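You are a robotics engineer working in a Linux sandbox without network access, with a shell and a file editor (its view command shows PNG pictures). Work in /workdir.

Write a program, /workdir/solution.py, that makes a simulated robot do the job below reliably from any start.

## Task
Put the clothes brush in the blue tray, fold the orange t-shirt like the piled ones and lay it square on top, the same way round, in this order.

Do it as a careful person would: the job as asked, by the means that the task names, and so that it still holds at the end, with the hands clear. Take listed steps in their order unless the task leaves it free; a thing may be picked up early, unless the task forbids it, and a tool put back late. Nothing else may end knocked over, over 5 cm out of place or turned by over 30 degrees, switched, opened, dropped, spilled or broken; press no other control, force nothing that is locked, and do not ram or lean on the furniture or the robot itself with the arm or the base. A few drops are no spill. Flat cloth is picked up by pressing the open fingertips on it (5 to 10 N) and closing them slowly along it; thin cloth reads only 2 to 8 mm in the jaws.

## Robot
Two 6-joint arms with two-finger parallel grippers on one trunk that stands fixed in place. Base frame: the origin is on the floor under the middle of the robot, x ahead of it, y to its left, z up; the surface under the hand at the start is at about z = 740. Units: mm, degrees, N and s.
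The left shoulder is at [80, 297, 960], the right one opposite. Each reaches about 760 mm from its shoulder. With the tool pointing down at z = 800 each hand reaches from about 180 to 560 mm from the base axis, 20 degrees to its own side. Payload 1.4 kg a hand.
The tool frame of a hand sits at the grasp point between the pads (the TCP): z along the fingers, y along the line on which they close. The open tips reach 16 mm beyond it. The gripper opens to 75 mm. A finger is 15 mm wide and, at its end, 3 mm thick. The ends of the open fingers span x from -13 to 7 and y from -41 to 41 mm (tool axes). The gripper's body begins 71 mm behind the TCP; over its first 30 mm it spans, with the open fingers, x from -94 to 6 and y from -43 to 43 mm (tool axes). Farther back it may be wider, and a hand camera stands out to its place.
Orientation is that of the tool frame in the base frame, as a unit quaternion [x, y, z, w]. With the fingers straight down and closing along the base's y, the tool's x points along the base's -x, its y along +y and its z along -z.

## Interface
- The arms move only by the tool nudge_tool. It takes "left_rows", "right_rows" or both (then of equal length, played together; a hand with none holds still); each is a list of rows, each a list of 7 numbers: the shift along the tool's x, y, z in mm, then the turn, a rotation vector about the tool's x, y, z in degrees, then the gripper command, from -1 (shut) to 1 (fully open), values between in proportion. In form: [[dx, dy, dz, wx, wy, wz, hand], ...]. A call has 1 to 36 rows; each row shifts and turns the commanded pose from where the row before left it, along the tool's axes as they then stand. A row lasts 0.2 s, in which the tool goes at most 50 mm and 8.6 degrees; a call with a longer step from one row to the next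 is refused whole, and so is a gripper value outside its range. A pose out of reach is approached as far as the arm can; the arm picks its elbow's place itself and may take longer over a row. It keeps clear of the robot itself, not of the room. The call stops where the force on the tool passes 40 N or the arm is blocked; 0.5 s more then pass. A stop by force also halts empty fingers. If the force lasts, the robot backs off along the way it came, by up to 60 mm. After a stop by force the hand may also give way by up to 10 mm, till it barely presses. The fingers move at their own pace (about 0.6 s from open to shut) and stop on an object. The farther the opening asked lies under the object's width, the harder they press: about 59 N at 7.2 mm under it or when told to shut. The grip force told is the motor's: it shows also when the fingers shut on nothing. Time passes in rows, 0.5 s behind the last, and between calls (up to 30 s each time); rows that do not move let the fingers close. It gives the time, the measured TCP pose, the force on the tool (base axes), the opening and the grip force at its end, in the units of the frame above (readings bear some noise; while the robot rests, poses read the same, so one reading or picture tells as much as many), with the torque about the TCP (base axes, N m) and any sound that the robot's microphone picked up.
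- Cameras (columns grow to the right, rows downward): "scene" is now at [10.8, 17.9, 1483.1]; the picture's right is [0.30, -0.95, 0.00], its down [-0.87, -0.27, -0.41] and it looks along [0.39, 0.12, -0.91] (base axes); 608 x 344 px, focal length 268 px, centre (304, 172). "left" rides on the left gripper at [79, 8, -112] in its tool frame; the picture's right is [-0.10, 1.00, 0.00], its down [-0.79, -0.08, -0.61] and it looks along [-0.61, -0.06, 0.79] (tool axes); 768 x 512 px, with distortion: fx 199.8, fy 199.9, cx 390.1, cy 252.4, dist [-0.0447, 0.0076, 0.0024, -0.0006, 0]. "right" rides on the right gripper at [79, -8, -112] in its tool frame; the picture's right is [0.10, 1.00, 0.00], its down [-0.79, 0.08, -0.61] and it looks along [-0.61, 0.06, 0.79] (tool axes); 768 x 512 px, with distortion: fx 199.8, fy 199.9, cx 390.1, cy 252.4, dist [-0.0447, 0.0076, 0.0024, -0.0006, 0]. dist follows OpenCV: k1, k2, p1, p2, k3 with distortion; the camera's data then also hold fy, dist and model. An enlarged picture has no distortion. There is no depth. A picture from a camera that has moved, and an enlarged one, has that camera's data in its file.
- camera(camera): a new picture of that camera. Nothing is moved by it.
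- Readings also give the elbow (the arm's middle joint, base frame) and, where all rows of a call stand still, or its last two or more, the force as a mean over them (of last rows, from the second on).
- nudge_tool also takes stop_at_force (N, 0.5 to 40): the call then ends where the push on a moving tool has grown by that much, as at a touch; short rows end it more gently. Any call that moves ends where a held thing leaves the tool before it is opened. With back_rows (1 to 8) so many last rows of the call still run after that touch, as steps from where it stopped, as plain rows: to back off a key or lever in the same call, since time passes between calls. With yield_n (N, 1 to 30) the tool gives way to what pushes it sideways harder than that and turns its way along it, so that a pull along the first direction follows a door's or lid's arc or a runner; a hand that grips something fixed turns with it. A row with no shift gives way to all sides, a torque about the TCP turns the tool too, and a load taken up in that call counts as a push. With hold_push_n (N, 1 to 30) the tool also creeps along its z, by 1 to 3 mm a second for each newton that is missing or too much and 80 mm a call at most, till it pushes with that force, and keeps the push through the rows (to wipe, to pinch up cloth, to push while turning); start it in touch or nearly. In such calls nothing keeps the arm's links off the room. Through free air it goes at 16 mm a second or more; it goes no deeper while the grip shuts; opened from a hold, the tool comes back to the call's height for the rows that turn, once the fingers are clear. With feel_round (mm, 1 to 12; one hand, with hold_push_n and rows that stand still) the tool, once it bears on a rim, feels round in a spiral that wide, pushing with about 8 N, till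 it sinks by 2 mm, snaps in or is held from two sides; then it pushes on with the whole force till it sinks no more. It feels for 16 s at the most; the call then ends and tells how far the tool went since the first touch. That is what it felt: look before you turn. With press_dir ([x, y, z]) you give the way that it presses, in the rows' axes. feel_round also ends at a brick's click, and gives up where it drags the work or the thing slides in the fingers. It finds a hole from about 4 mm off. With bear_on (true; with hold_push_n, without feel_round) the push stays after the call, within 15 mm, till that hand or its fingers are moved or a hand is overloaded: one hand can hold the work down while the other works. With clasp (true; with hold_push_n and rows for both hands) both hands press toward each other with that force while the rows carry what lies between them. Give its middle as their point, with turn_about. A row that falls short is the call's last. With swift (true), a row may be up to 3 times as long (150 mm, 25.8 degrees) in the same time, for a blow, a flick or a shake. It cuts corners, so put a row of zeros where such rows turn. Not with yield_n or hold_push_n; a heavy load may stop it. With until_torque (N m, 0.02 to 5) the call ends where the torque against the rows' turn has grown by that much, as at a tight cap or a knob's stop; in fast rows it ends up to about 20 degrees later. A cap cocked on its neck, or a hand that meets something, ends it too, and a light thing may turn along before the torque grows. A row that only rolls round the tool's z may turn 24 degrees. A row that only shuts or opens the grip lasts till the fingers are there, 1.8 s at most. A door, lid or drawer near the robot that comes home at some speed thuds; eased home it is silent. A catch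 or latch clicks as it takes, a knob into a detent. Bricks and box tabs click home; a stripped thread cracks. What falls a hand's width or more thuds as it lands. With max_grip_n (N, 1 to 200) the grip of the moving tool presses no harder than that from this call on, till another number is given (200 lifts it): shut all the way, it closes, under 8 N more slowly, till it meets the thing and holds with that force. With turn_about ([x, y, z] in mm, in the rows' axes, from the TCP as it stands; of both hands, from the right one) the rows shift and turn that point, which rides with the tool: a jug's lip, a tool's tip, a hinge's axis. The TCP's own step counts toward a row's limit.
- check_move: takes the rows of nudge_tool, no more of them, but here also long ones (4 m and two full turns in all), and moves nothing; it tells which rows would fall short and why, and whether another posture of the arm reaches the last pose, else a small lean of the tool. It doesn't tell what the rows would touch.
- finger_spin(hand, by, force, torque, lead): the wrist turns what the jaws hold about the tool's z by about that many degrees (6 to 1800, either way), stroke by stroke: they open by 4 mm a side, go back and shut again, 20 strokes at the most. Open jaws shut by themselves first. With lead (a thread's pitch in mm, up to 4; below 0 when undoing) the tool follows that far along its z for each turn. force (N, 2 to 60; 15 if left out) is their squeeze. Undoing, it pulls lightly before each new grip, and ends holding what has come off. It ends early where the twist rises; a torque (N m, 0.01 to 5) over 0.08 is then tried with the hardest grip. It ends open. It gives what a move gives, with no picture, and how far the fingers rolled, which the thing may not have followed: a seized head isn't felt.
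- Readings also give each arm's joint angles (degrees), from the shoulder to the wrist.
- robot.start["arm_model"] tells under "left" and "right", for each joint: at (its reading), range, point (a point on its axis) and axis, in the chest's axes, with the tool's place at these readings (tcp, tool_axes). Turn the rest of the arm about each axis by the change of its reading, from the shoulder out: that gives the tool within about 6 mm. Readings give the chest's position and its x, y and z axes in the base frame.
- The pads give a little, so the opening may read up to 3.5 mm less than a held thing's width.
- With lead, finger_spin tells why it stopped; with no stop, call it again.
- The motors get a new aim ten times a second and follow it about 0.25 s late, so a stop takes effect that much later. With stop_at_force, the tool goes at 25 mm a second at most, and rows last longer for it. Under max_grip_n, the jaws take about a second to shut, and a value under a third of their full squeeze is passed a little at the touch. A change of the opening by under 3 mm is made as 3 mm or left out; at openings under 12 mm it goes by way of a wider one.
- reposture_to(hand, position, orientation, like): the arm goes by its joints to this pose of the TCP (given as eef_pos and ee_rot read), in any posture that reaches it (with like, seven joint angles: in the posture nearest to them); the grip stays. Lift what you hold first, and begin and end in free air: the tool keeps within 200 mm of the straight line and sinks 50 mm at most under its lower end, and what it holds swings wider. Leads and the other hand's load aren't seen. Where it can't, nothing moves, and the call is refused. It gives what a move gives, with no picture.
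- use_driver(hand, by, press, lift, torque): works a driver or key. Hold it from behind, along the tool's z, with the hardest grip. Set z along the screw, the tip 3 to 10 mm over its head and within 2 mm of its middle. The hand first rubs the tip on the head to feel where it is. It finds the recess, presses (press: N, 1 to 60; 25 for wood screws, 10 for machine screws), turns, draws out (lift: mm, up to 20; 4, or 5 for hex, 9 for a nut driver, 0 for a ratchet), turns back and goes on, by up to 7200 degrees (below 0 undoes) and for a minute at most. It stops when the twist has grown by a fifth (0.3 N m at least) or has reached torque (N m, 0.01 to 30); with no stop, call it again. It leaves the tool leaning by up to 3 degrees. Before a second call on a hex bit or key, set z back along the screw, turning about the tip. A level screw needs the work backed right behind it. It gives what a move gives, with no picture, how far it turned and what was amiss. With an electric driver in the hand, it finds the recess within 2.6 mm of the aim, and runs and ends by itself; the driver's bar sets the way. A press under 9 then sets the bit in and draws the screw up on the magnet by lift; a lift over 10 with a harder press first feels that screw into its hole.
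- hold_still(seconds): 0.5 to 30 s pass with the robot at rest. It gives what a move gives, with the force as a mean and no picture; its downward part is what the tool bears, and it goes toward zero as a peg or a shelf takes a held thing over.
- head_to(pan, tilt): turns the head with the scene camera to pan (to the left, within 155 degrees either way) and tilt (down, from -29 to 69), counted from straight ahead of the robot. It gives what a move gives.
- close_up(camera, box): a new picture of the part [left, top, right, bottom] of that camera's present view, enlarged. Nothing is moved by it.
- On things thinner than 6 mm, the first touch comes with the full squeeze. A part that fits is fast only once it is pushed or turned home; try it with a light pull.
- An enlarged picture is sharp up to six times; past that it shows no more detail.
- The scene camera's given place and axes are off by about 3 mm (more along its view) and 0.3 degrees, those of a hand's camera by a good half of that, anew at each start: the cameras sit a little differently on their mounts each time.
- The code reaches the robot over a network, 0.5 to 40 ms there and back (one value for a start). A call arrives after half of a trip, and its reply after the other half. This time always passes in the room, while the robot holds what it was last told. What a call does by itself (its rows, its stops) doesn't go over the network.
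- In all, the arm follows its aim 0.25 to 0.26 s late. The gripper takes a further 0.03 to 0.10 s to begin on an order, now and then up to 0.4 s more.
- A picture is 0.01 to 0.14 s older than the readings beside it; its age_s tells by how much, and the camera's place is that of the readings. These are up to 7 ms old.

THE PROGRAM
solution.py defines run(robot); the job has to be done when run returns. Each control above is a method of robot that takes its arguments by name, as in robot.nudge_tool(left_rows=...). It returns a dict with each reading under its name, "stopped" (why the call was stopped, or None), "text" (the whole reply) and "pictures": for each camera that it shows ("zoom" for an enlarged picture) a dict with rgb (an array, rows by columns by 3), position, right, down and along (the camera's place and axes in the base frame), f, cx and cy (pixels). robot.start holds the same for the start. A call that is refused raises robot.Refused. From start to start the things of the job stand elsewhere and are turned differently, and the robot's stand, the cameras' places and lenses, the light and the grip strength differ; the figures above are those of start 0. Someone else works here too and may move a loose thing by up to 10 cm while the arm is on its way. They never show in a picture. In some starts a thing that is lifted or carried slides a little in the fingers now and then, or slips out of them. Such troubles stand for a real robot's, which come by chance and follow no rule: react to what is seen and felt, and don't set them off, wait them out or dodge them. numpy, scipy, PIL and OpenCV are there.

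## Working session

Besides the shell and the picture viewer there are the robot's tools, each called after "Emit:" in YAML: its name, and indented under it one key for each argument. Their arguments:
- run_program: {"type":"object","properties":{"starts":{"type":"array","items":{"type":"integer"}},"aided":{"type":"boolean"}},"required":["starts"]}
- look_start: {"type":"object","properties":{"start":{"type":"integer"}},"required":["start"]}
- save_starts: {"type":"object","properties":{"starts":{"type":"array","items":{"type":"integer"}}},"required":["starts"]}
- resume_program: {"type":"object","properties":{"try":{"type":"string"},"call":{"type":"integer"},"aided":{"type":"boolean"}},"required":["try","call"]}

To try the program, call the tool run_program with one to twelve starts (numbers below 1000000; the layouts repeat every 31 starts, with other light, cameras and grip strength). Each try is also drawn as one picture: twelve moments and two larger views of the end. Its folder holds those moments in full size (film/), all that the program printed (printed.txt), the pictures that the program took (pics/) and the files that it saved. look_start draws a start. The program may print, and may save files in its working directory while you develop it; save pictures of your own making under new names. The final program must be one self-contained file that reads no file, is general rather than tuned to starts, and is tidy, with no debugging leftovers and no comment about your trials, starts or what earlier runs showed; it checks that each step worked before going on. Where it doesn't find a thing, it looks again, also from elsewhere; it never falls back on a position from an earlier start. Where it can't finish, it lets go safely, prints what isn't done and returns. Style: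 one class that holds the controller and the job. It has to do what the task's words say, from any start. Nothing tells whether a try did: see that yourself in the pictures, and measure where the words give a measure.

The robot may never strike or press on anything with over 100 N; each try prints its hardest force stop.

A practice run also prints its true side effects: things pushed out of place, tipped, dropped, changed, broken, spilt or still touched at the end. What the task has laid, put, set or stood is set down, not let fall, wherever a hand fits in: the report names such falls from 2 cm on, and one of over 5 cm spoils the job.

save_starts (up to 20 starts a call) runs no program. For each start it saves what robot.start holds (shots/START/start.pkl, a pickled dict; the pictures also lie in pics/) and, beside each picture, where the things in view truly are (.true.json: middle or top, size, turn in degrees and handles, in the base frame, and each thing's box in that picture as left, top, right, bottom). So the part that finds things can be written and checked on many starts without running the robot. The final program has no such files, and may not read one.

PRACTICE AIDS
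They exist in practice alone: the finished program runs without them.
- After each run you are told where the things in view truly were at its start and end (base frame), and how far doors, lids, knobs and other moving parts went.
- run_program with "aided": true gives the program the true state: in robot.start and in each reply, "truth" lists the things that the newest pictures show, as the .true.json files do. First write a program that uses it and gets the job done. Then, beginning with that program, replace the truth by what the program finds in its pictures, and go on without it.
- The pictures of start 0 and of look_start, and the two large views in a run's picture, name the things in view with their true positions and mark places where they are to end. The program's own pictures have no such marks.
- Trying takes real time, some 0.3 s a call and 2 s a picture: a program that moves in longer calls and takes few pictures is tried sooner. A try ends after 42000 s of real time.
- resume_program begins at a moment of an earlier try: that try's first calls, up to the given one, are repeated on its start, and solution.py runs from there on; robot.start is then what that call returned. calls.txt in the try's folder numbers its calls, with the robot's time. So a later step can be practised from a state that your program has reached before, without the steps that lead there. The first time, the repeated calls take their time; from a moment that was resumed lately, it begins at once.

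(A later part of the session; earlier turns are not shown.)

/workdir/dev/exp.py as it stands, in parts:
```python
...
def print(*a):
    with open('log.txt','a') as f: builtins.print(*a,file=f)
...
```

Emit:
run_program:
  starts: [496,499,500,502,508,512]

```text
start 496: the program ran to its end; ended at 233 s after 88 calls; force stops 0; side effects: none; picture: runs/024_start496/film.png
truly, at the start (base frame, mm): clothes brush middle [325.0, -70.0, 757.0], turned 168.0 degrees; tee tray top [603.0, -215.0, 744.0], turned -129.0 degrees; orange t-shirt middle [454.0, 240.0, 742.0], its own corners (two of the hem, then the upper outer ends) [[204.0, 45.0, 742.0], [185.0, 409.0, 743.0], [567.0, 521.0, 743.0], [595.0, -27.0, 743.0]], the middle of its top edge [678.0, 252.0, 742.0], 100% lying open; folded club shirt middle [323.0, -282.0, 771.0], turned -86.0 degrees; folded club shirt middle [324.0, -288.0, 750.0], turned -89.0 degrees; blue tray middle [603.0, -215.0, 751.0], turned -129.0 degrees
truly, at the end (base frame, mm): clothes brush middle [602.0, -213.0, 761.0], turned -125.0 degrees; tee tray top [603.0, -215.0, 744.0], turned -129.0 degrees; orange t-shirt middle [294.0, -296.0, 791.0], its own corners (two of the hem, then the upper outer ends) [[415.0, -209.0, 789.0], [389.0, -393.0, 758.0], [337.0, -282.0, 798.0], [346.0, -299.0, 788.0]], the middle of its top edge [419.0, -307.0, 783.0], 31% lying open; paper tape roll middle [224.0, 560.0, 752.0], turned -90.0 degrees; remote middle [249.0, -620.0, 749.0], turned -10.0 degrees; preamp middle [389.0, -630.0, 751.0], turned -98.0 degrees; mailer left inner wall middle [306.0, -741.0, 741.0], turned to 0.0 degrees (shut 90.0, open 0.0); mailer left wall top middle [306.0,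 -775.0, 741.0], turned to 0.0 degrees (shut 90.0, open 0.0); folded club shirt middle [323.0, -282.0, 771.0], turned -86.0 degrees; mailer left outer wall middle [306.0, -810.0, 741.0], turned to -0.0 degrees (shut 90.0, open 0.0); folded club shirt middle [324.0, -288.0, 750.0], turned -89.0 degrees; mailer left front ear middle [217.0, -819.0, 741.0], turned to -0.0 degrees (shut 90.0, open 0.0); mailer left back ear middle [395.0, -819.0, 741.0], turned to 0.0 degrees (shut 90.0, open 0.0); badge carton middle [614.0, -420.0, 770.0], turned -90.0 degrees; mailer left lid wing middle [486.0, -830.0, 741.0], turned to 0.0 degrees (shut 90.0, open 0.0); mailer middle [306.0, -940.0, 741.0], turned -90.0 degrees
truly, parts that move: mailer left inner wall turns from 90 (shut) to 0 (open) degrees: 0 at the start, 0 to 0 on the way, 0 at the end; mailer left wall top turns from 90 (shut) to 0 (open) degrees: 0 at the start, 0 to 0 on the way, 0 at the end; mailer left outer wall turns from 90 (shut) to 0 (open) degrees: -0 at the start, -0 to -0 on the way, -0 at the end; mailer left front ear turns from 90 (shut) to 0 (open) degrees: -0 at the start, -0 to -0 on the way, -0 at the end; mailer left back ear turns from 90 (shut) to 0 (open) degrees: 0 at the start, 0 to 0 on the way, 0 at the end; mailer left lid wing turns from 90 (shut) to 0 (open) degrees: 0 at the start, 0 to 0 on the way, 0 at the end; mailer back wall turns from 90 (shut) to 0 (open) degrees: -0 at the start, -0 to -0 on the way, -0 at the end

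start 499: the program ran to its end; ended at 281 s after 107 calls; force stops 0; side effects: none; picture: runs/024_start499/film.png
truly, at the start (base frame, mm): clothes brush middle [233.0, -166.0, 757.0], turned 8.0 degrees; tee tray top [600.0, -259.0, 744.0], turned -84.0 degrees; orange t-shirt middle [454.0, 140.0, 742.0], its own corners (two of the hem, then the upper outer ends) [[204.0, -55.0, 742.0], [185.0, 309.0, 743.0], [567.0, 421.0, 743.0], [595.0, -127.0, 743.0]], the middle of its top edge [678.0, 152.0, 742.0], 100% lying open; folded club shirt middle [322.0, -346.0, 771.0], turned -84.0 degrees; folded club shirt middle [325.0, -350.0, 750.0], turned -87.0 degrees; blue tray middle [600.0, -259.0, 751.0], turned -84.0 degrees
truly, at the end (base frame, mm): clothes brush middle [594.0, -277.0, 761.0], turned 95.0 degrees; tee tray top [599.0, -259.0, 744.0], turned -84.0 degrees; orange t-shirt middle [385.0, 59.0, 751.0], its own corners (two of the hem, then the upper outer ends) [[273.0, 144.0, 742.0], [241.0, 39.0, 742.0], [367.0, 79.0, 750.0], [361.0, 76.0, 759.0]], the middle of its top edge [272.0, 68.0, 742.0], 30% lying open; paper tape roll middle [224.0, 460.0, 752.0], turned -90.0 degrees; folded club shirt middle [322.0, -346.0, 771.0], turned -84.0 degrees; folded club shirt middle [325.0, -350.0, 750.0], turned -87.0 degrees; remote middle [249.0, -720.0, 749.0], turned -10.0 degrees; preamp middle [389.0, -730.0, 751.0], turned -98.0 degrees; badge carton middle [614.0, -520.0, 770.0], turned -90.0 degrees; mailer left inner wall middle [306.0, -841.0, 741.0], turned to 0.0 degrees (shut 90.0, open 0.0); mailer left wall top middle [306.0, -875.0, 741.0], turned to 0.0 degrees (shut 90.0, open 0.0); mailer left outer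 wall middle [306.0, -910.0, 741.0], turned to -0.0 degrees (shut 90.0, open 0.0); mailer left back ear middle [395.0, -919.0, 741.0], turned to 0.0 degrees (shut 90.0, open 0.0); mailer left front ear middle [217.0, -919.0, 741.0], turned to -0.0 degrees (shut 90.0, open 0.0)
truly, parts that move: mailer left inner wall turns from 90 (shut) to 0 (open) degrees: 0 at the start, 0 to 0 on the way, 0 at the end; mailer left wall top turns from 90 (shut) to 0 (open) degrees: 0 at the start, 0 to 0 on the way, 0 at the end; mailer left outer wall turns from 90 (shut) to 0 (open) degrees: -0 at the start, -0 to -0 on the way, -0 at the end; mailer left back ear turns from 90 (shut) to 0 (open) degrees: 0 at the start, 0 to 0 on the way, 0 at the end; room door lever turns from 0 (shut) to 40 (open) degrees: -0 at the start, -0 to -0 on the way, -0 at the end; mailer left front ear turns from 90 (shut) to 0 (open) degrees: -0 at the start, -0 to -0 on the way, -0 at the end
Not done: lay the t-shirt on the pile (the folded t-shirt does not turn round).

start 500: the program ran to its end; ended at 127 s after 57 calls; force stops 0; side effects: none; picture: runs/024_start500/film.png
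truly, at the start (base frame, mm): clothes brush middle [381.0, -35.0, 757.0], turned -47.0 degrees; tee tray top [636.0, -230.0, 744.0], turned -93.0 degrees; orange t-shirt middle [554.0, 240.0, 742.0], its own corners (two of the hem, then the upper outer ends) [[304.0, 45.0, 742.0], [285.0, 409.0, 743.0], [667.0, 521.0, 743.0], [695.0, -27.0, 743.0]], the middle of its top edge [778.0, 252.0, 742.0], 100% lying open; folded club shirt middle [412.0, -257.0, 771.0], turned -87.0 degrees; folded club shirt middle [411.0, -264.0, 750.0], turned -90.0 degrees; blue tray middle [636.0, -230.0, 751.0], turned -93.0 degrees; paper tape roll middle [324.0, 560.0, 752.0], turned -90.0 degrees
truly, at the end (base frame, mm): clothes brush middle [645.0, -220.0, 761.0], turned -96.0 degrees; tee tray top [636.0, -230.0, 744.0], turned -93.0 degrees; orange t-shirt middle [517.0, 292.0, 747.0], its own corners (two of the hem, then the upper outer ends) [[348.0, 84.0, 742.0], [270.0, 319.0, 756.0], [617.0, 276.0, 747.0], [646.0, 295.0, 761.0]], the middle of its top edge [732.0, 317.0, 742.0], 63% lying open; paper tape roll middle [324.0, 560.0, 752.0], turned -90.0 degrees; remote middle [349.0, -620.0, 749.0], turned -10.0 degrees; preamp middle [489.0, -630.0, 751.0], turned -98.0 degrees; mailer left inner wall middle [406.0, -741.0, 741.0], turned to 0.0 degrees (shut 90.0, open 0.0); mailer left wall top middle [406.0, -775.0, 741.0], turned to 0.0 degrees (shut 90.0, open 0.0); mailer left front ear middle [317.0, -819.0, 741.0], turned to -0.0 degrees (shut 90.0, open 0.0); mailer left outer wall middle [406.0, -810.0, 741.0], turned to -0.0 degrees (shut 90.0, open 0.0); folded club shirt middle [412.0, -257.0, 771.0], turned -87.0 degrees; folded club shirt middle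 [411.0, -264.0, 750.0], turned -90.0 degrees; mailer left back ear middle [495.0, -819.0, 741.0], turned to 0.0 degrees (shut 90.0, open 0.0); mailer front wall middle [316.0, -940.0, 741.0], turned to 0.0 degrees (shut 90.0, open 0.0); mailer left lid wing middle [586.0, -830.0, 741.0], turned to 0.0 degrees (shut 90.0, open 0.0)
truly, parts that move: mailer left inner wall turns from 90 (shut) to 0 (open) degrees: 0 at the start, 0 to 0 on the way, 0 at the end; mailer left wall top turns from 90 (shut) to 0 (open) degrees: 0 at the start, 0 to 0 on the way, 0 at the end; mailer left front ear turns from 90 (shut) to 0 (open) degrees: -0 at the start, -0 to -0 on the way, -0 at the end; mailer left outer wall turns from 90 (shut) to 0 (open) degrees: -0 at the start, -0 to -0 on the way, -0 at the end; mailer left back ear turns from 90 (shut) to 0 (open) degrees: 0 at the start, 0 to 0 on the way, 0 at the end; mailer front wall turns from 90 (shut) to 0 (open) degrees: 0 at the start, 0 to 0 on the way, 0 at the end; mailer left lid wing turns from 90 (shut) to 0 (open) degrees: 0 at the start, 0 to 0 on the way, 0 at the end
Not done: fold the t-shirt; lay the t-shirt on the pile (a side of the t-shirt does not stay folded).

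start 502: the program ran to its end; ended at 214 s after 85 calls; force stops 0; side effects: none; picture: runs/024_start502/film.png
truly, at the start (base frame, mm): clothes brush middle [371.0, -78.0, 757.0], turned -11.0 degrees; tee tray top [705.0, -185.0, 744.0], turned -68.0 degrees; orange t-shirt middle [504.0, 240.0, 742.0], its own corners (two of the hem, then the upper outer ends) [[254.0, 45.0, 742.0], [235.0, 409.0, 743.0], [617.0, 521.0, 743.0], [645.0, -27.0, 743.0]], the middle of its top edge [728.0, 252.0, 742.0], 100% lying open; folded club shirt middle [364.0, -304.0, 771.0], turned -89.0 degrees; folded club shirt middle [361.0, -312.0, 750.0], turned -91.0 degrees; blue tray middle [705.0, -185.0, 751.0], turned -68.0 degrees
truly, at the end (base frame, mm): clothes brush middle [709.0, -179.0, 761.0], turned 118.0 degrees; tee tray top [701.0, -186.0, 744.0], turned -69.0 degrees; orange t-shirt middle [373.0, 58.0, 751.0], its own corners (two of the hem, then the upper outer ends) [[228.0, 49.0, 742.0], [261.0, -49.0, 742.0], [356.0, 93.0, 746.0], [352.0, 38.0, 754.0]], the middle of its top edge [274.0, 17.0, 742.0], 30% lying open; paper tape roll middle [274.0, 560.0, 752.0], turned -90.0 degrees; remote middle [299.0, -620.0, 749.0], turned -10.0 degrees; preamp middle [439.0, -630.0, 751.0], turned -98.0 degrees; mailer left inner wall middle [356.0, -741.0, 741.0], turned to 0.0 degrees (shut 90.0, open 0.0); mailer left wall top middle [356.0, -775.0, 741.0], turned to 0.0 degrees (shut 90.0, open 0.0); folded club shirt middle [364.0, -304.0, 771.0], turned -89.0 degrees; folded club shirt middle [361.0, -312.0, 750.0], turned -91.0 degrees; mailer left outer wall middle [356.0, -810.0, 741.0], turned to -0.0 degrees (shut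 90.0, open 0.0); mailer left front ear middle [267.0, -819.0, 741.0], turned to -0.0 degrees (shut 90.0, open 0.0); mailer left back ear middle [445.0, -819.0, 741.0], turned to 0.0 degrees (shut 90.0, open 0.0); mailer left lid wing middle [536.0, -830.0, 741.0], turned to 0.0 degrees (shut 90.0, open 0.0); badge carton middle [664.0, -420.0, 770.0], turned -90.0 degrees; mailer front wall middle [266.0, -940.0, 741.0], turned to 0.0 degrees (shut 90.0, open 0.0)
truly, parts that move: mailer left inner wall turns from 90 (shut) to 0 (open) degrees: 0 at the start, 0 to 0 on the way, 0 at the end; mailer left wall top turns from 90 (shut) to 0 (open) degrees: 0 at the start, 0 to 0 on the way, 0 at the end; mailer left outer wall turns from 90 (shut) to 0 (open) degrees: -0 at the start, -0 to -0 on the way, -0 at the end; mailer left back ear turns from 90 (shut) to 0 (open) degrees: 0 at the start, 0 to 0 on the way, 0 at the end; mailer left lid wing turns from 90 (shut) to 0 (open) degrees: 0 at the start, 0 to 0 on the way, 0 at the end; mailer left front ear turns from 90 (shut) to 0 (open) degrees: -0 at the start, -0 to -0 on the way, -0 at the end; mailer front wall turns from 90 (shut) to 0 (open) degrees: 0 at the start, 0 to 0 on the way, 0 at the end
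Not done: lay the t-shirt on the pile (the folded t-shirt does not turn round).

start 508: the program ran to its end; ended at 211 s after 85 calls; force stops 0; side effects: none; picture: runs/024_start508/film.png
truly, at the start (base frame, mm): clothes brush middle [362.0, -49.0, 757.0], turned 12.0 degrees; tee tray top [700.0, -182.0, 744.0], turned -103.0 degrees; orange t-shirt middle [554.0, 290.0, 742.0], its own corners (two of the hem, then the upper outer ends) [[304.0, 95.0, 742.0], [285.0, 459.0, 743.0], [667.0, 571.0, 743.0], [695.0, 23.0, 743.0]], the middle of its top edge [778.0, 302.0, 742.0], 100% lying open; folded club shirt middle [419.0, -221.0, 771.0], turned -87.0 degrees; folded club shirt middle [419.0, -227.0, 750.0], turned -89.0 degrees; blue tray middle [700.0, -182.0, 751.0], turned -103.0 degrees
truly, at the end (base frame, mm): clothes brush middle [698.0, -166.0, 761.0], turned -104.0 degrees; tee tray top [695.0, -183.0, 744.0], turned -101.0 degrees; orange t-shirt middle [392.0, -223.0, 793.0], its own corners (two of the hem, then the upper outer ends) [[501.0, -134.0, 787.0], [514.0, -321.0, 795.0], [440.0, -215.0, 795.0], [440.0, -232.0, 787.0]], the middle of its top edge [515.0, -232.0, 786.0], 31% lying open; paper tape roll middle [324.0, 610.0, 752.0], turned -90.0 degrees; remote middle [349.0, -570.0, 749.0], turned -10.0 degrees; preamp middle [489.0, -580.0, 751.0], turned -98.0 degrees; mailer left inner wall middle [406.0, -691.0, 741.0], turned to 0.0 degrees (shut 90.0, open 0.0); mailer left wall top middle [406.0, -725.0, 741.0], turned to 0.0 degrees (shut 90.0, open 0.0); mailer left front ear middle [317.0, -769.0, 741.0], turned to -0.0 degrees (shut 90.0, open 0.0); mailer left outer wall middle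 [406.0, -760.0, 741.0], turned to -0.0 degrees (shut 90.0, open 0.0); mailer left back ear middle [495.0, -769.0, 741.0], turned to 0.0 degrees (shut 90.0, open 0.0); folded club shirt middle [422.0, -218.0, 771.0], turned -88.0 degrees; folded club shirt middle [420.0, -226.0, 750.0], turned -91.0 degrees; mailer front wall middle [316.0, -890.0, 741.0], turned to 0.0 degrees (shut 90.0, open 0.0); mailer middle [406.0, -890.0, 741.0], turned -90.0 degrees; mailer left lid wing middle [586.0, -780.0, 741.0], turned to 0.0 degrees (shut 90.0, open 0.0)
truly, parts that move: mailer left inner wall turns from 90 (shut) to 0 (open) degrees: 0 at the start, 0 to 0 on the way, 0 at the end; mailer left wall top turns from 90 (shut) to 0 (open) degrees: 0 at the start, 0 to 0 on the way, 0 at the end; mailer left outer wall turns from 90 (shut) to 0 (open) degrees: -0 at the start, -0 to -0 on the way, -0 at the end; mailer left back ear turns from 90 (shut) to 0 (open) degrees: 0 at the start, 0 to 0 on the way, 0 at the end; mailer left lid wing turns from 90 (shut) to 0 (open) degrees: 0 at the start, 0 to 0 on the way, 0 at the end; mailer back wall turns from 90 (shut) to 0 (open) degrees: -0 at the start, -0 to -0 on the way, -0 at the end; mailer left front ear turns from 90 (shut) to 0 (open) degrees: -0 at the start, -0 to -0 on the way, -0 at the end; mailer front wall turns from 90 (shut) to 0 (open) degrees: 0 at the start, 0 to 0 on the way, 0 at the end

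start 512: the program ran to its end; ended at 226 s after 85 calls; force stops 0; side effects: none; picture: runs/024_start512/film.png
truly, at the start (base frame, mm): clothes brush middle [456.0, -222.0, 757.0], turned -4.0 degrees; tee tray top [609.0, -375.0, 744.0], turned -94.0 degrees; orange t-shirt middle [494.0, 74.0, 742.0], its own corners (two of the hem, then the upper outer ends) [[246.0, -124.0, 742.0], [223.0, 240.0, 743.0], [604.0, 356.0, 743.0], [638.0, -192.0, 743.0]], the middle of its top edge [718.0, 88.0, 742.0], 100% lying open; folded club shirt middle [366.0, -425.0, 771.0], turned -89.0 degrees; folded club shirt middle [364.0, -433.0, 750.0], turned -91.0 degrees; remote middle [299.0, -770.0, 749.0], turned -10.0 degrees; paper tape roll middle [274.0, 410.0, 752.0], turned -90.0 degrees; preamp middle [439.0, -780.0, 751.0], turned -98.0 degrees
truly, at the end (base frame, mm): clothes brush middle [613.0, -372.0, 761.0], turned 92.0 degrees; tee tray top [609.0, -375.0, 744.0], turned -94.0 degrees; orange t-shirt middle [344.0, -423.0, 791.0], its own corners (two of the hem, then the upper outer ends) [[465.0, -334.0, 788.0], [458.0, -547.0, 764.0], [379.0, -409.0, 794.0], [388.0, -429.0, 786.0]], the middle of its top edge [466.0, -426.0, 785.0], 32% lying open; folded club shirt middle [366.0, -425.0, 771.0], turned -89.0 degrees; folded club shirt middle [364.0, -433.0, 750.0], turned -91.0 degrees; paper tape roll middle [274.0, 410.0, 752.0], turned -90.0 degrees; remote middle [299.0, -770.0, 749.0], turned -10.0 degrees; preamp middle [439.0, -780.0, 751.0], turned -98.0 degrees; mailer left inner wall middle [356.0, -891.0, 741.0], turned to 0.0 degrees (shut 90.0, open 0.0); badge carton middle [664.0, -570.0, 770.0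], turned -90.0 degrees; blue tray middle [609.0, -375.0, 751.0], turned -94.0 degrees; mailer left wall top middle [356.0, -925.0, 741.0], turned to 0.0 degrees (shut 90.0, open 0.0)
truly, parts that move: mailer left inner wall turns from 90 (shut) to 0 (open) degrees: 0 at the start, 0 to 0 on the way, 0 at the end; mailer left wall top turns from 90 (shut) to 0 (open) degrees: 0 at the start, 0 to 0 on the way, 0 at the end
```

```bash
cd /workdir; for d in runs/024_*; do echo "== $d"; grep -E "^(flat|shirt|sight|package|packframe|collar|SETBACK|MARK| +!)" $d/log.txt | cut -c1-150; done | head -170; cd dev; python row.py 024 all 'fold_in_half,turn_round,pile' 170 720 -180 370 0.5 7
```

```text
== runs/024_start496
MARK flat 15
flat [197. 231.] 2.3 beyond -46
sight left [214. 396.] [0. 5.]
shirt [186. 243.] 1.7 L [100, 105, 112, 124, 140, 233, 231, 175, 120] R [183, 182, 182, 182, 181, 238, 275, 216, 146]
sight left [519. 496.] [-5.  6.]
shirt [180. 238.] 3.2 L [101, 107, 114, 115, 106, 106, 106, 103, 101] R [181, 181, 183, 183, 184, 239, 273, 220, 146]
sight left [213.  71.] [  0. -10.]
shirt [178. 235.] 3.4 L [84, 108, 113, 114, 109, 109, 106, 102, 98] R [109, 113, 114, 128, 147, 239, 238, 177, 118]
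sight left [535.   6.] [  5. -11.]
shirt [175. 236.] 2.9 L [40, 107, 114, 115, 111, 110, 107, 102, 96] R [109, 113, 117, 118, 118, 115, 117, 119, 121]
shirt [237.  75.] 0.5 L [108, 112, 117, 114, 113, 112, 110, 107, 103] R [105, 111, 115, 115, 113, 109, 110, 112, 112]
MARK strip 52
sight left [250. 164.] [-7. -6.]
sight right [249. -12.] [-5.  6.]
collar drag expected 135 used 127
package [490.  81.] 0.8 [249. 231.] fill 0.908
MARK half 63
packframe [491.  83.] 92.3 [233. 250.]
package [391.  56.] -74.4 [247. 239.] fill 0.907
packframe [389.  57.] 107.3 [248. 239.]
package [376.  52.] 24.4 [252. 229.] fill 0.926
packframe [374.  50.] -152.9 [253. 237.]
package [370.  54.] -11.6 [252. 231.] fill 0.923
packframe [369.  54.] 169.8 [253. 235.]
MARK turned 76
sight left [496. 125.] [1. 0.]
sight right [461. -59.] [-10.   3.]
== runs/024_start499
MARK flat 15
flat [198. 125.] 2.1 beyond 55
sight left [216. 289.] [ 2. 13.]
shirt [190. 135.] 1.4 L [104, 106, 110, 118, 135, 233, 221, 167, 112] R [181, 180, 180, 179, 179, 237, 273, 207, 132]
sight left [518. 381.] [ 3. 15.]
SETBACK flip the pinch missed the cloth
shirt [189. 134.] 1.6 L [105, 106, 109, 117, 134, 232, 220, 168, 111] R [180, 180, 179, 180, 180, 236, 272, 206, 133]
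sight left [516. 375.] [ 3. 15.]
shirt [184. 131.] 2.8 L [107, 107, 110, 109, 105, 104, 103, 105, 106] R [178, 178, 179, 180, 181, 237, 271, 211, 135]
sight left [216. -34.] [-2. -1.]
shirt [181. 127.] 2.9 L [101, 107, 110, 109, 108, 107, 103, 101, 102] R [107, 109, 111, 126, 145, 240, 228, 168, 108]
sight left [ 529. -100.] [ 11. -14.]
SETBACK flip the pinch missed the cloth
shirt [178. 128.] 2.2 L [77, 107, 110, 110, 110, 108, 105, 101, 99] R [109, 111, 116, 135, 155, 243, 238, 174, 108]
sight left [ 528. -102.] [ 11. -16.]
SETBACK flip the pinch missed the cloth
shirt [176. 132.] 0.9 L [95, 106, 110, 111, 111, 109, 105, 101, 98] R [112, 117, 131, 153, 169, 243, 234, 176, 106]
sight left [ 520. -101.] [ 19. -24.]
shirt [176. 133.] -0.5 L [102, 107, 111, 112, 110, 108, 104, 101, 98] R [114, 118, 118, 112, 112, 112, 119, 115, 109]
shirt [231.  73.] -0.2 L [109, 112, 115, 113, 112, 110, 109, 106, 105] R [109, 115, 116, 114, 112, 108, 111, 110, 104]
MARK strip 76
sight left [243. 164.] [-3. 10.]
sight right [243. -17.] [-3.  0.]
collar drag expected 135 used 119
package [488.  80.] 0.4 [243. 234.] fill 0.908
MARK half 87
packframe [489.  84.] 93.3 [236. 247.]
package [379.  50.] -71.2 [247. 239.] fill 0.898
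packframe [373.  49.] -156.8 [242. 251.]
package [366.  55.] 68.0 [245. 239.] fill 0.899
packframe [366.  55.] 67.6 [245. 240.]
package [378.  45.] 44.1 [248. 227.] fill 0.919
packframe [378.  45.] -136.4 [247. 228.]
package [373.  56.] -9.6 [250. 230.] fill 0.918
== runs/024_start500
MARK flat 15
flat [298. 230.] 2.7 beyond 199
shirt [266. 228.] 4.5 L [172, 172, 173, 174, 175, 237, 273, 202, 135] R [179, 178, 178, 178, 178, 236, 272, 209, 139]
sight left [277. 391.] [-1.  8.]
shirt [261. 230.] 4.6 L [115, 117, 121, 136, 148, 235, 240, 181, 127] R [178, 178, 178, 179, 178, 236, 272, 209, 139]
sight left [586. 505.] [ 4. 12.]
shirt [259. 230.] 5.0 L [116, 119, 124, 122, 116, 114, 112, 106, 102] R [177, 178, 179, 180, 179, 235, 270, 210, 137]
shirt [257. 297.] 4.1 L [76, 92, 105, 109, 110, 112, 112, 107, 104] R [19, 170, 191, 175, 179, 236, 271, 208, 139]
sight left [650.  66.] [  9. -16.]
SETBACK flip the pinch missed the cloth
shirt [256. 295.] 4.1 L [78, 94, 107, 111, 113, 112, 111, 107, 103] R [14, 174, 194, 179, 181, 234, 269, 208, 135]
sight left [648.  71.] [ 13. -18.]
shirt [259. 297.] 2.1 L [79, 94, 108, 113, 112, 113, 111, 106, 102] R [11, 174, 196, 171, 128, 119, 111, 103, 98]
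== runs/024_start502
MARK flat 15
flat [247. 234.] 2.2 beyond 40
sight left [265. 398.] [-3.  4.]
shirt [240. 246.] 1.0 L [106, 111, 113, 116, 130, 233, 217, 169, 115] R [184, 184, 184, 183, 182, 240, 276, 218, 148]
sight left [567. 488.] [ 0. -1.]
shirt [238. 245.] 1.6 L [106, 112, 114, 112, 109, 108, 106, 107, 107] R [183, 183, 184, 184, 183, 239, 274, 216, 146]
sight left [267.  74.] [-1.  0.]
shirt [231. 239.] 2.0 L [104, 111, 114, 112, 110, 110, 107, 105, 104] R [107, 107, 111, 130, 149, 240, 238, 177, 120]
sight left [583.   2.] [-3. -3.]
shirt [230. 240.] 1.3 L [103, 111, 115, 114, 112, 111, 106, 103, 100] R [107, 109, 111, 108, 104, 103, 104, 103, 103]
shirt [252.  79.] -1.2 L [106, 112, 114, 113, 109, 108, 105, 103, 102] R [106, 112, 114, 111, 108, 106, 106, 100, 100]
MARK strip 52
sight left [266. 165.] [0. 2.]
sight right [263.  -9.] [ 1. -6.]
collar drag expected 135 used 124
package [514.  81.] 0.0 [247. 228.] fill 0.923
MARK half 63
packframe [513.  81.] 90.5 [229. 247.]
package [394.  53.] -70.1 [252. 234.] fill 0.921
packframe [398.  55.] 17.1 [236. 255.]
package [402.  96.] -52.9 [246. 232.] fill 0.911
packframe [404.  97.] 38.9 [234. 248.]
package [369.  29.] -32.7 [253. 222.] fill 0.938
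packframe [370.  29.] 147.2 [253. 222.]
package [364.  51.] 19.0 [257. 225.] fill 0.915
== runs/024_start508
MARK flat 15
flat [298. 287.] 1.9 beyond 130
shirt [263. 287.] 3.9 L [172, 173, 173, 174, 174, 238, 274, 201, 131] R [187, 185, 184, 182, 181, 237, 272, 211, 141]
sight left [276. 449.] [-3. -2.]
shirt [259. 294.] 2.9 L [109, 116, 120, 125, 138, 234, 227, 176, 123] R [185, 184, 183, 182, 181, 237, 272, 212, 141]
sight left [583. 553.] [-6.  0.]
shirt [258. 293.] 3.3 L [109, 117, 119, 116, 113, 112, 112, 111, 109] R [185, 184, 183, 184, 182, 237, 271, 213, 137]
sight left [292. 122.] [-4. -7.]
shirt [251. 288.] 3.5 L [108, 116, 120, 116, 115, 114, 113, 109, 106] R [108, 109, 111, 120, 137, 235, 226, 169, 117]
sight left [602.  68.] [ 2. -3.]
shirt [250. 289.] 2.8 L [107, 116, 120, 117, 117, 115, 112, 106, 102] R [109, 112, 111, 107, 107, 105, 110, 112, 113]
shirt [266.  81.] -1.3 L [105, 114, 116, 114, 113, 112, 109, 104, 101] R [101, 107, 110, 110, 110, 107, 111, 111, 111]
MARK strip 57
sight left [278. 169.] [-5. -6.]
sight right [275.  -2.] [-16.   1.]
collar drag expected 135 used 124
package [520.  69.] -6.9 [251. 231.] fill 0.878
MARK half 68
packframe [523.  73.] -4.6 [254. 230.]
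package [426.  90.] -9.0 [256. 229.] fill 0.893
packframe [426.  90.] 170.8 [256. 229.]
MARK turned 73
sight left [555. 163.] [-3. -6.]
sight right [523. -19.] [ 0. -2.]
== runs/024_start512
MARK flat 15
flat [236.  62.] 2.7 beyond 185
sight left [252. 225.] [-3.  8.]
shirt [224.  79.] 1.1 L [106, 112, 117, 124, 138, 234, 228, 174, 121] R [184, 183, 183, 182, 181, 238, 274, 211, 137]
sight left [557. 326.] [0. 7.]
shirt [223.  77.] 1.6 L [105, 112, 115, 114, 112, 111, 111, 109, 109] R [183, 182, 183, 182, 182, 238, 271, 208, 130]
shirt [228. 222.] 0.6 L [107, 114, 118, 117, 112, 111, 112, 113, 113] R [184, 185, 184, 184, 184, 240, 274, 210, 133]
sight left [254.  50.] [1. 1.]
shirt [221. 216.] 1.3 L [106, 114, 117, 116, 114, 113, 112, 110, 109] R [103, 107, 110, 120, 141, 236, 230, 171, 116]
sight left [566. -20.] [12. -4.]
shirt [220. 216.] 0.9 L [106, 114, 119, 118, 116, 114, 111, 108, 106] R [104, 110, 113, 113, 112, 111, 114, 116, 115]
shirt [251.  80.] -0.2 L [103, 113, 117, 116, 115, 112, 111, 108, 108] R [108, 113, 116, 115, 112, 111, 112, 113, 111]
MARK strip 56
sight left [262. 167.] [-5.  2.]
sight right [266.  -9.] [-7.  9.]
collar drag expected 135 used 123
package [507.  80.] -2.3 [247. 241.] fill 0.879
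MARK half 67
packframe [510.  84.] 0.4 [250. 242.]
package [383.  50.] -1.1 [247. 237.] fill 0.899
packframe [383.  50.] 179.1 [247. 237.]
MARK turned 73
sight left [493. 143.] [-1.  5.]
sight right [490. -48.] [2. 1.]
```

View /workdir/dev/t.png

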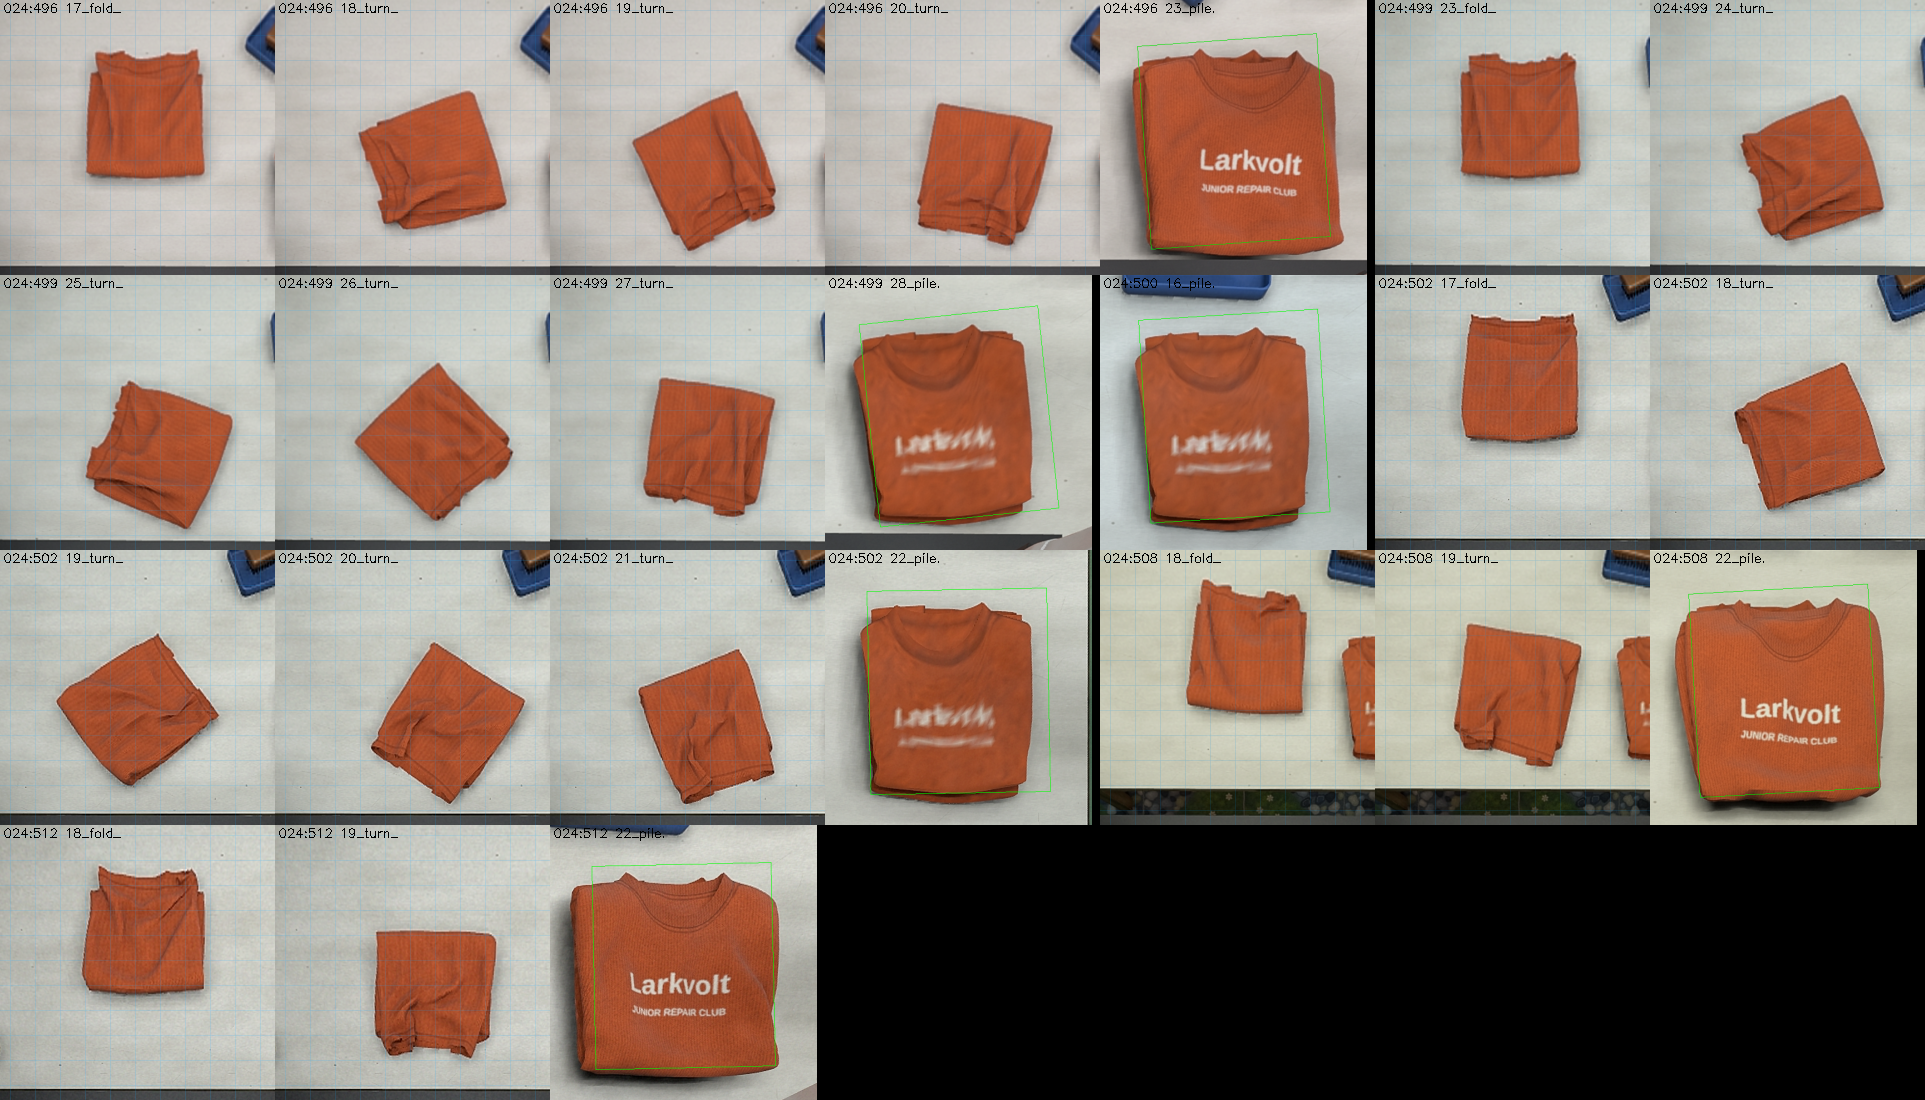

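```bash
cd /workdir; ls runs/024_start508 runs/024_start508/film | head -80; tail -3 runs/024_start508/log.txt; cd dev; python - <<'E'
import cv2,glob,numpy as np
ims=[]
for s in (496,508,512):
    im=cv2.imread(f'/workdir/runs/024_start{s}/film.png'); print(im.shape)
E
python row.py 024 500 'fold_side,move_shirt' 170 800 -100 560 0.45 6; cp t.png u.png
```

```text
runs/024_start508:
c02_move_brush.png
c03_move_brush.png
c07_pinch.png
c09_pinch.png
c11_pinch.png
c13_pinch.png
c16_pinch.png
c20_pinch.png
calls.txt
film
film.png
h07_left.png
h09_left.png
h11_left.png
h13_left.png
h16_left.png
h16_right.png
h20_left.png
h20_right.png
log.txt
mark_flat.pkl
mark_half.pkl
mark_strip.pkl
mark_turned.pkl
pics
printed.txt
solution.py
x01_stow_brush.png
x04_stow_brush.png
x05_measure_shirt.png
x06_move_shirt.png
x08_fold_side.png
x10_fold_side.png
x12_fold_side.png
x14_fold_side.png
x15_move_shirt.png
x17_collar_drag.png
x18_fold_in_half.png
x19_turn_round.png
x21_above.png
x22_pile.png

runs/024_start508/film:
00_0s.png
01_10s.png
02_33s.png
03_47s.png
04_60s.png
05_78s.png
06_95s.png
07_120s.png
08_138s.png
09_159s.png
10_194s.png
11_211s.png
82 [203.5/972] follow  | l [ 306 -145  813] z[ 0.04 -0.59 -0.81] F[2 0 2] w6.3 | r [ 317 -322  808] z[-0.05  0.38 -0.92] F[1 1 3] w3.6
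83 [205.8/992] release  | l [ 295 -104  887] z[ 0.02 -0.55 -0.83] F[ 0 -1 -2] w35.4 | r [ 315 -343  901] z[-0.08  0.39 -0.92] F[ 1  1 -2] w34.8
84 [210.8/995] park  | l [310 558 940] z[ 0.14  0.09 -0.99] F[ 1  1 -1] w75.0 | r [ 310 -554  944] z[ 0.13 -0.09 -0.99] F[-2  3 -1] w74.7
(1000, 1280, 3)
(1000, 1280, 3)
(1000, 1280, 3)
```

View /workdir/dev/u.png

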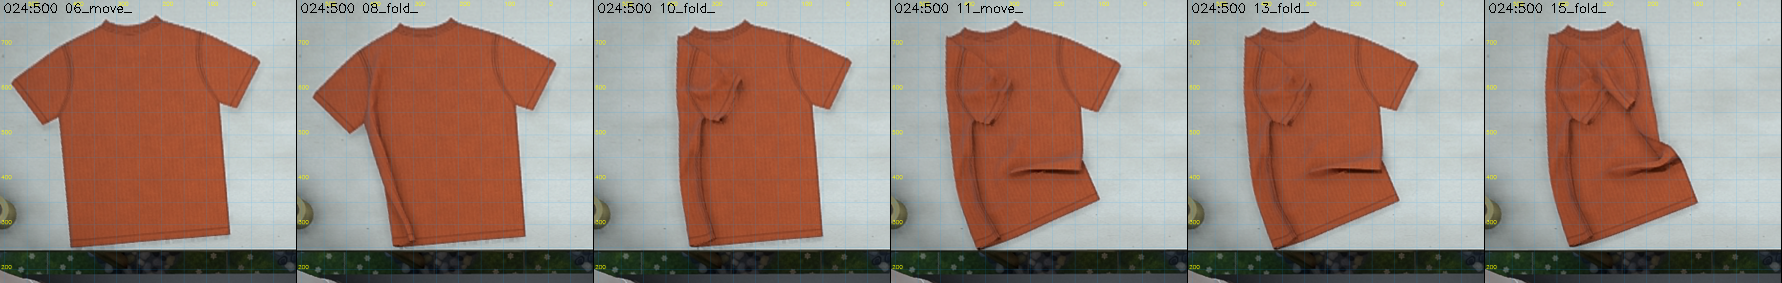

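View /workdir/runs/024_start508/film.png

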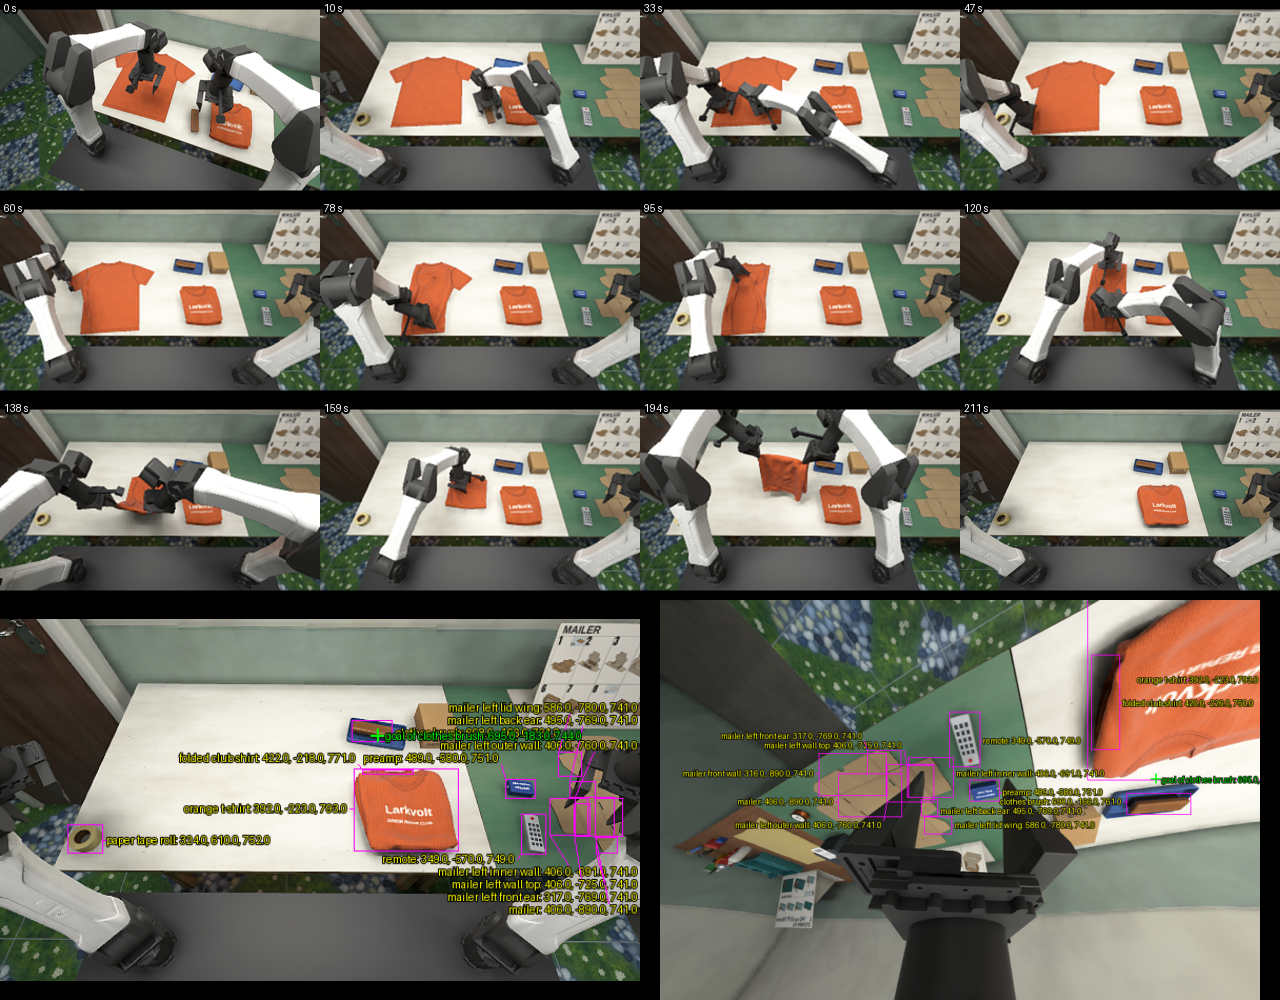

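```bash
cd /workdir/dev; python - <<'E'
import cv2,glob,numpy as np
rows=[]
for s in (496,508,512):
    d=f'/workdir/runs/024_start{s}'
    a=cv2.imread(glob.glob(d+'/x*above.png')[0]); print(a.shape)
    fs=sorted(glob.glob(d+'/pics/*zoom.png')); b=cv2.imread(fs[-1]); print(b.shape,fs[-1])
    rows.append(np.hstack([cv2.resize(i,(int(i.shape[1]*420/i.shape[0]),420),interpolation=cv2.INTER_AREA) for i in (a,b)]))
W=max(r.shape[1] for r in rows)
cv2.imwrite('t.png',np.vstack([np.pad(r,((0,0),(0,W-r.shape[1]),(0,0))) for r in rows]))
E
grep -E "pinch|follow|lay_hem|slide" ../runs/024_start512/log.txt | cut -c1-170; grep -E "pinch" ../runs/024_start499/log.txt | cut -c1-170
```

```text
(344, 608, 3)
(344, 608, 3) /workdir/runs/024_start496/pics/112_zoom.png
(344, 608, 3)
(344, 608, 3) /workdir/runs/024_start508/pics/109_zoom.png
(344, 608, 3)
(344, 608, 3) /workdir/runs/024_start512/pics/107_zoom.png
17 [29.6/26] pinch  | l [256 227 766] z[-0.11 -0.01 -0.99] F[0 0 2] w30.3
20 [32.8/49] pinch  | l [250 229 742] z[-0.13 -0.02 -0.99] F[ 0 -1  6] w2.4
25 [43.8/81] pinch  | l [561 327 774] z[ 0.18  0.11 -0.98] F[2 1 1] w29.4
28 [52.2/136] pinch  | l [556 329 742] z[ 0.15  0.1  -0.98] F[-2 -2  6] w3.3
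33 [68.5/189] slide  | l [593 109 749] z[ 0.41 -0.07 -0.91] F[ 2 -2  6] w75.0 | r [323 105 754] z[ 0.4   0.18 -0.9 ] F[-2 -3  8] w74.7
34 [73.0/218] slide  | l [593 259 821] z[ 0.49 -0.09 -0.87] F[ 6  0 -1] w75.0 | r [323 252 812] z[ 0.48  0.29 -0.83] F[ 0  2 -2] w75.0
37 [84.0/225] pinch  | l [258  49 766] z[-0.13 -0.   -0.99] F[0 1 1] w30.6
40 [87.2/241] pinch  | l [256  53 743] z[-0.14  0.01 -0.99] F[-1  0  8] w2.4
45 [99.3/278] pinch  | l [568 -19 773] z[ 0.43 -0.29 -0.85] F[ 2 -1  1] w30.3
48 [102.9/301] pinch  | l [582 -24 747] z[ 0.44 -0.29 -0.85] F[-2  2  7] w3.0
53 [118.4/356] slide  | l [584 208 750] z[ 0.51 -0.09 -0.85] F[-2  1  6] w74.7 | r [320 211 756] z[ 0.38  0.16 -0.91] F[-1 -2  6] w75.0
54 [123.0/410] slide  | l [605  53 812] z[ 0.5  -0.08 -0.86] F[ 0  1 -2] w74.7 | r [344  46 818] z[ 0.39  0.14 -0.91] F[ 0  0 -2] w75.0
57 [133.8/417] pinch  | l [267 169 766] z[ 0.01 -0.26 -0.97] F[0 0 1] w30.0 | r [267  -6 770] z[ 0.02  0.42 -0.91] F[ 1 -1  2] w30.3
61 [141.6/481] pinch  | l [263 169 742] z[ 0.02 -0.26 -0.96] F[0 2 6] w3.3 | r [268   8 751] z[ 0.04  0.44 -0.9 ] F[ 0 -2 12] w3.3
62 [145.4/512] lay_hem_on_collar  | l [267 169 981] z[ 0.15 -0.26 -0.95] F[ 0  1 -2] w3.3 | r [262   2 977] z[ 0.14  0.42 -0.9 ] F[ 0 -2 -3] w3.3
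64 [149.8/550] lay_hem_on_collar  | l [596 166 770] z[ 0.17 -0.25 -0.95] F[-8  0  1] w3.3 | r [590   0 771] z[ 0.2   0.44 -0.88] F[-10  -5   0] w3.3
68 [166.5/610] slide  | l [511  84 747] z[ 0.   -0.01 -1.  ] F[-4  2  5] w75.0
69 [174.2/718] slide  | l [413 154 748] z[ 0.02  0.04 -1.  ] F[2 1 4] w75.0
70 [178.2/759] slide  | l [367  48 818] z[-0.01  0.02 -1.  ] F[ 0  1 -2] w75.0
74 [192.7/770] pinch  | l [498 145 774] z[ 0.01 -0.57 -0.82] F[-2  0  1] w45.0 | r [491 -49 773] z[ 0.02  0.41 -0.91] F[1 0 1] w45.0
78 [201.6/873] pinch  | l [488 146 748] z[-0.02 -0.59 -0.81] F[0 0 8] w4.2 | r [486 -46 747] z[-0.01  0.44 -0.9 ] F[-3 -2  9] w8.4
79 [205.4/910] follow  | l [ 434  149 1023] z[-0.01 -0.58 -0.82] F[-2  1 -3] w4.2 | r [ 431  -45 1021] z[-0.01  0.43 -0.9 ] F[ 0 -1 -3] w8.1
80 [211.1/956] follow  | l [ 501 -326 1026] z[ 0.41 -0.91 -0.07] F[-8 10 -1] w3.9 | r [ 504 -521 1031] z[ 0.48  0.17 -0.86] F[-6  5 -3] w7.8
82 [216.7/1002] follow  | l [ 258 -337  816] z[ 0.07 -0.68 -0.73] F[0 2 1] w3.9 | r [ 262 -530  811] z[ 0.    0.42 -0.91] F[0 0 2] w7.8
17 [30.3/26] pinch  | l [220 290 767] z[-0.16 -0.03 -0.99] F[0 0 2] w30.5
20 [35.2/60] pinch  | l [220 299 741] z[-0.16 -0.02 -0.99] F[ 1 -2  5] w3.4
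25 [45.3/89] pinch  | l [522 382 774] z[ 0.09  0.05 -0.99] F[2 2 2] w30.5
28 [53.2/143] pinch  | l [518 395 741] z[ 0.06  0.05 -1.  ] F[0 0 7] w0.0
SETBACK flip the pinch missed the cloth
33 [62.4/159] pinch  | l [520 377 773] z[ 0.08  0.04 -1.  ] F[1 1 2] w30.2
36 [66.4/185] pinch  | l [515 388 741] z[ 0.05  0.04 -1.  ] F[ 2 -1  7] w3.1
41 [82.2/231] pinch  | l [220 -36 769] z[-0.3  -0.02 -0.95] F[0 1 1] w29.8
44 [85.7/251] pinch  | l [215 -33 744] z[-0.32 -0.01 -0.95] F[1 0 7] w2.6
49 [98.9/284] pinch  | l [ 533 -101  772] z[ 0.48 -0.31 -0.82] F[ 5 -3 -1] w30.2
52 [106.7/335] pinch  | l [ 548 -117  752] z[ 0.5  -0.31 -0.81] F[-3  3  9] w0.0
SETBACK flip the pinch missed the cloth
57 [121.8/359] pinch  | l [ 532 -102  774] z[ 0.48 -0.31 -0.82] F[ 1 -1  2] w30.0
60 [125.6/384] pinch  | l [ 547 -123  752] z[ 0.5  -0.33 -0.8 ] F[-3  4  8] w0.0
SETBACK flip the pinch missed the cloth
65 [140.4/410] pinch  | l [ 522 -101  774] z[ 0.46 -0.31 -0.83] F[1 0 1] w30.0
68 [148.5/470] pinch  | l [ 545 -129  753] z[ 0.49 -0.34 -0.8 ] F[-4  4  9] w1.9
77 [178.3/563] pinch  | l [245 166 765] z[ 0.01 -0.26 -0.97] F[1 2 3] w30.0 | r [248 -17 767] z[ 0.02  0.42 -0.91] F[ 0 -2  2] w29.5
81 [186.4/624] pinch  | l [243 172 744] z[ 0.01 -0.27 -0.96] F[1 0 5] w3.6 | r [251 -16 750] z[ 0.05  0.42 -0.9 ] F[ 0 -2 16] w1.9
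```

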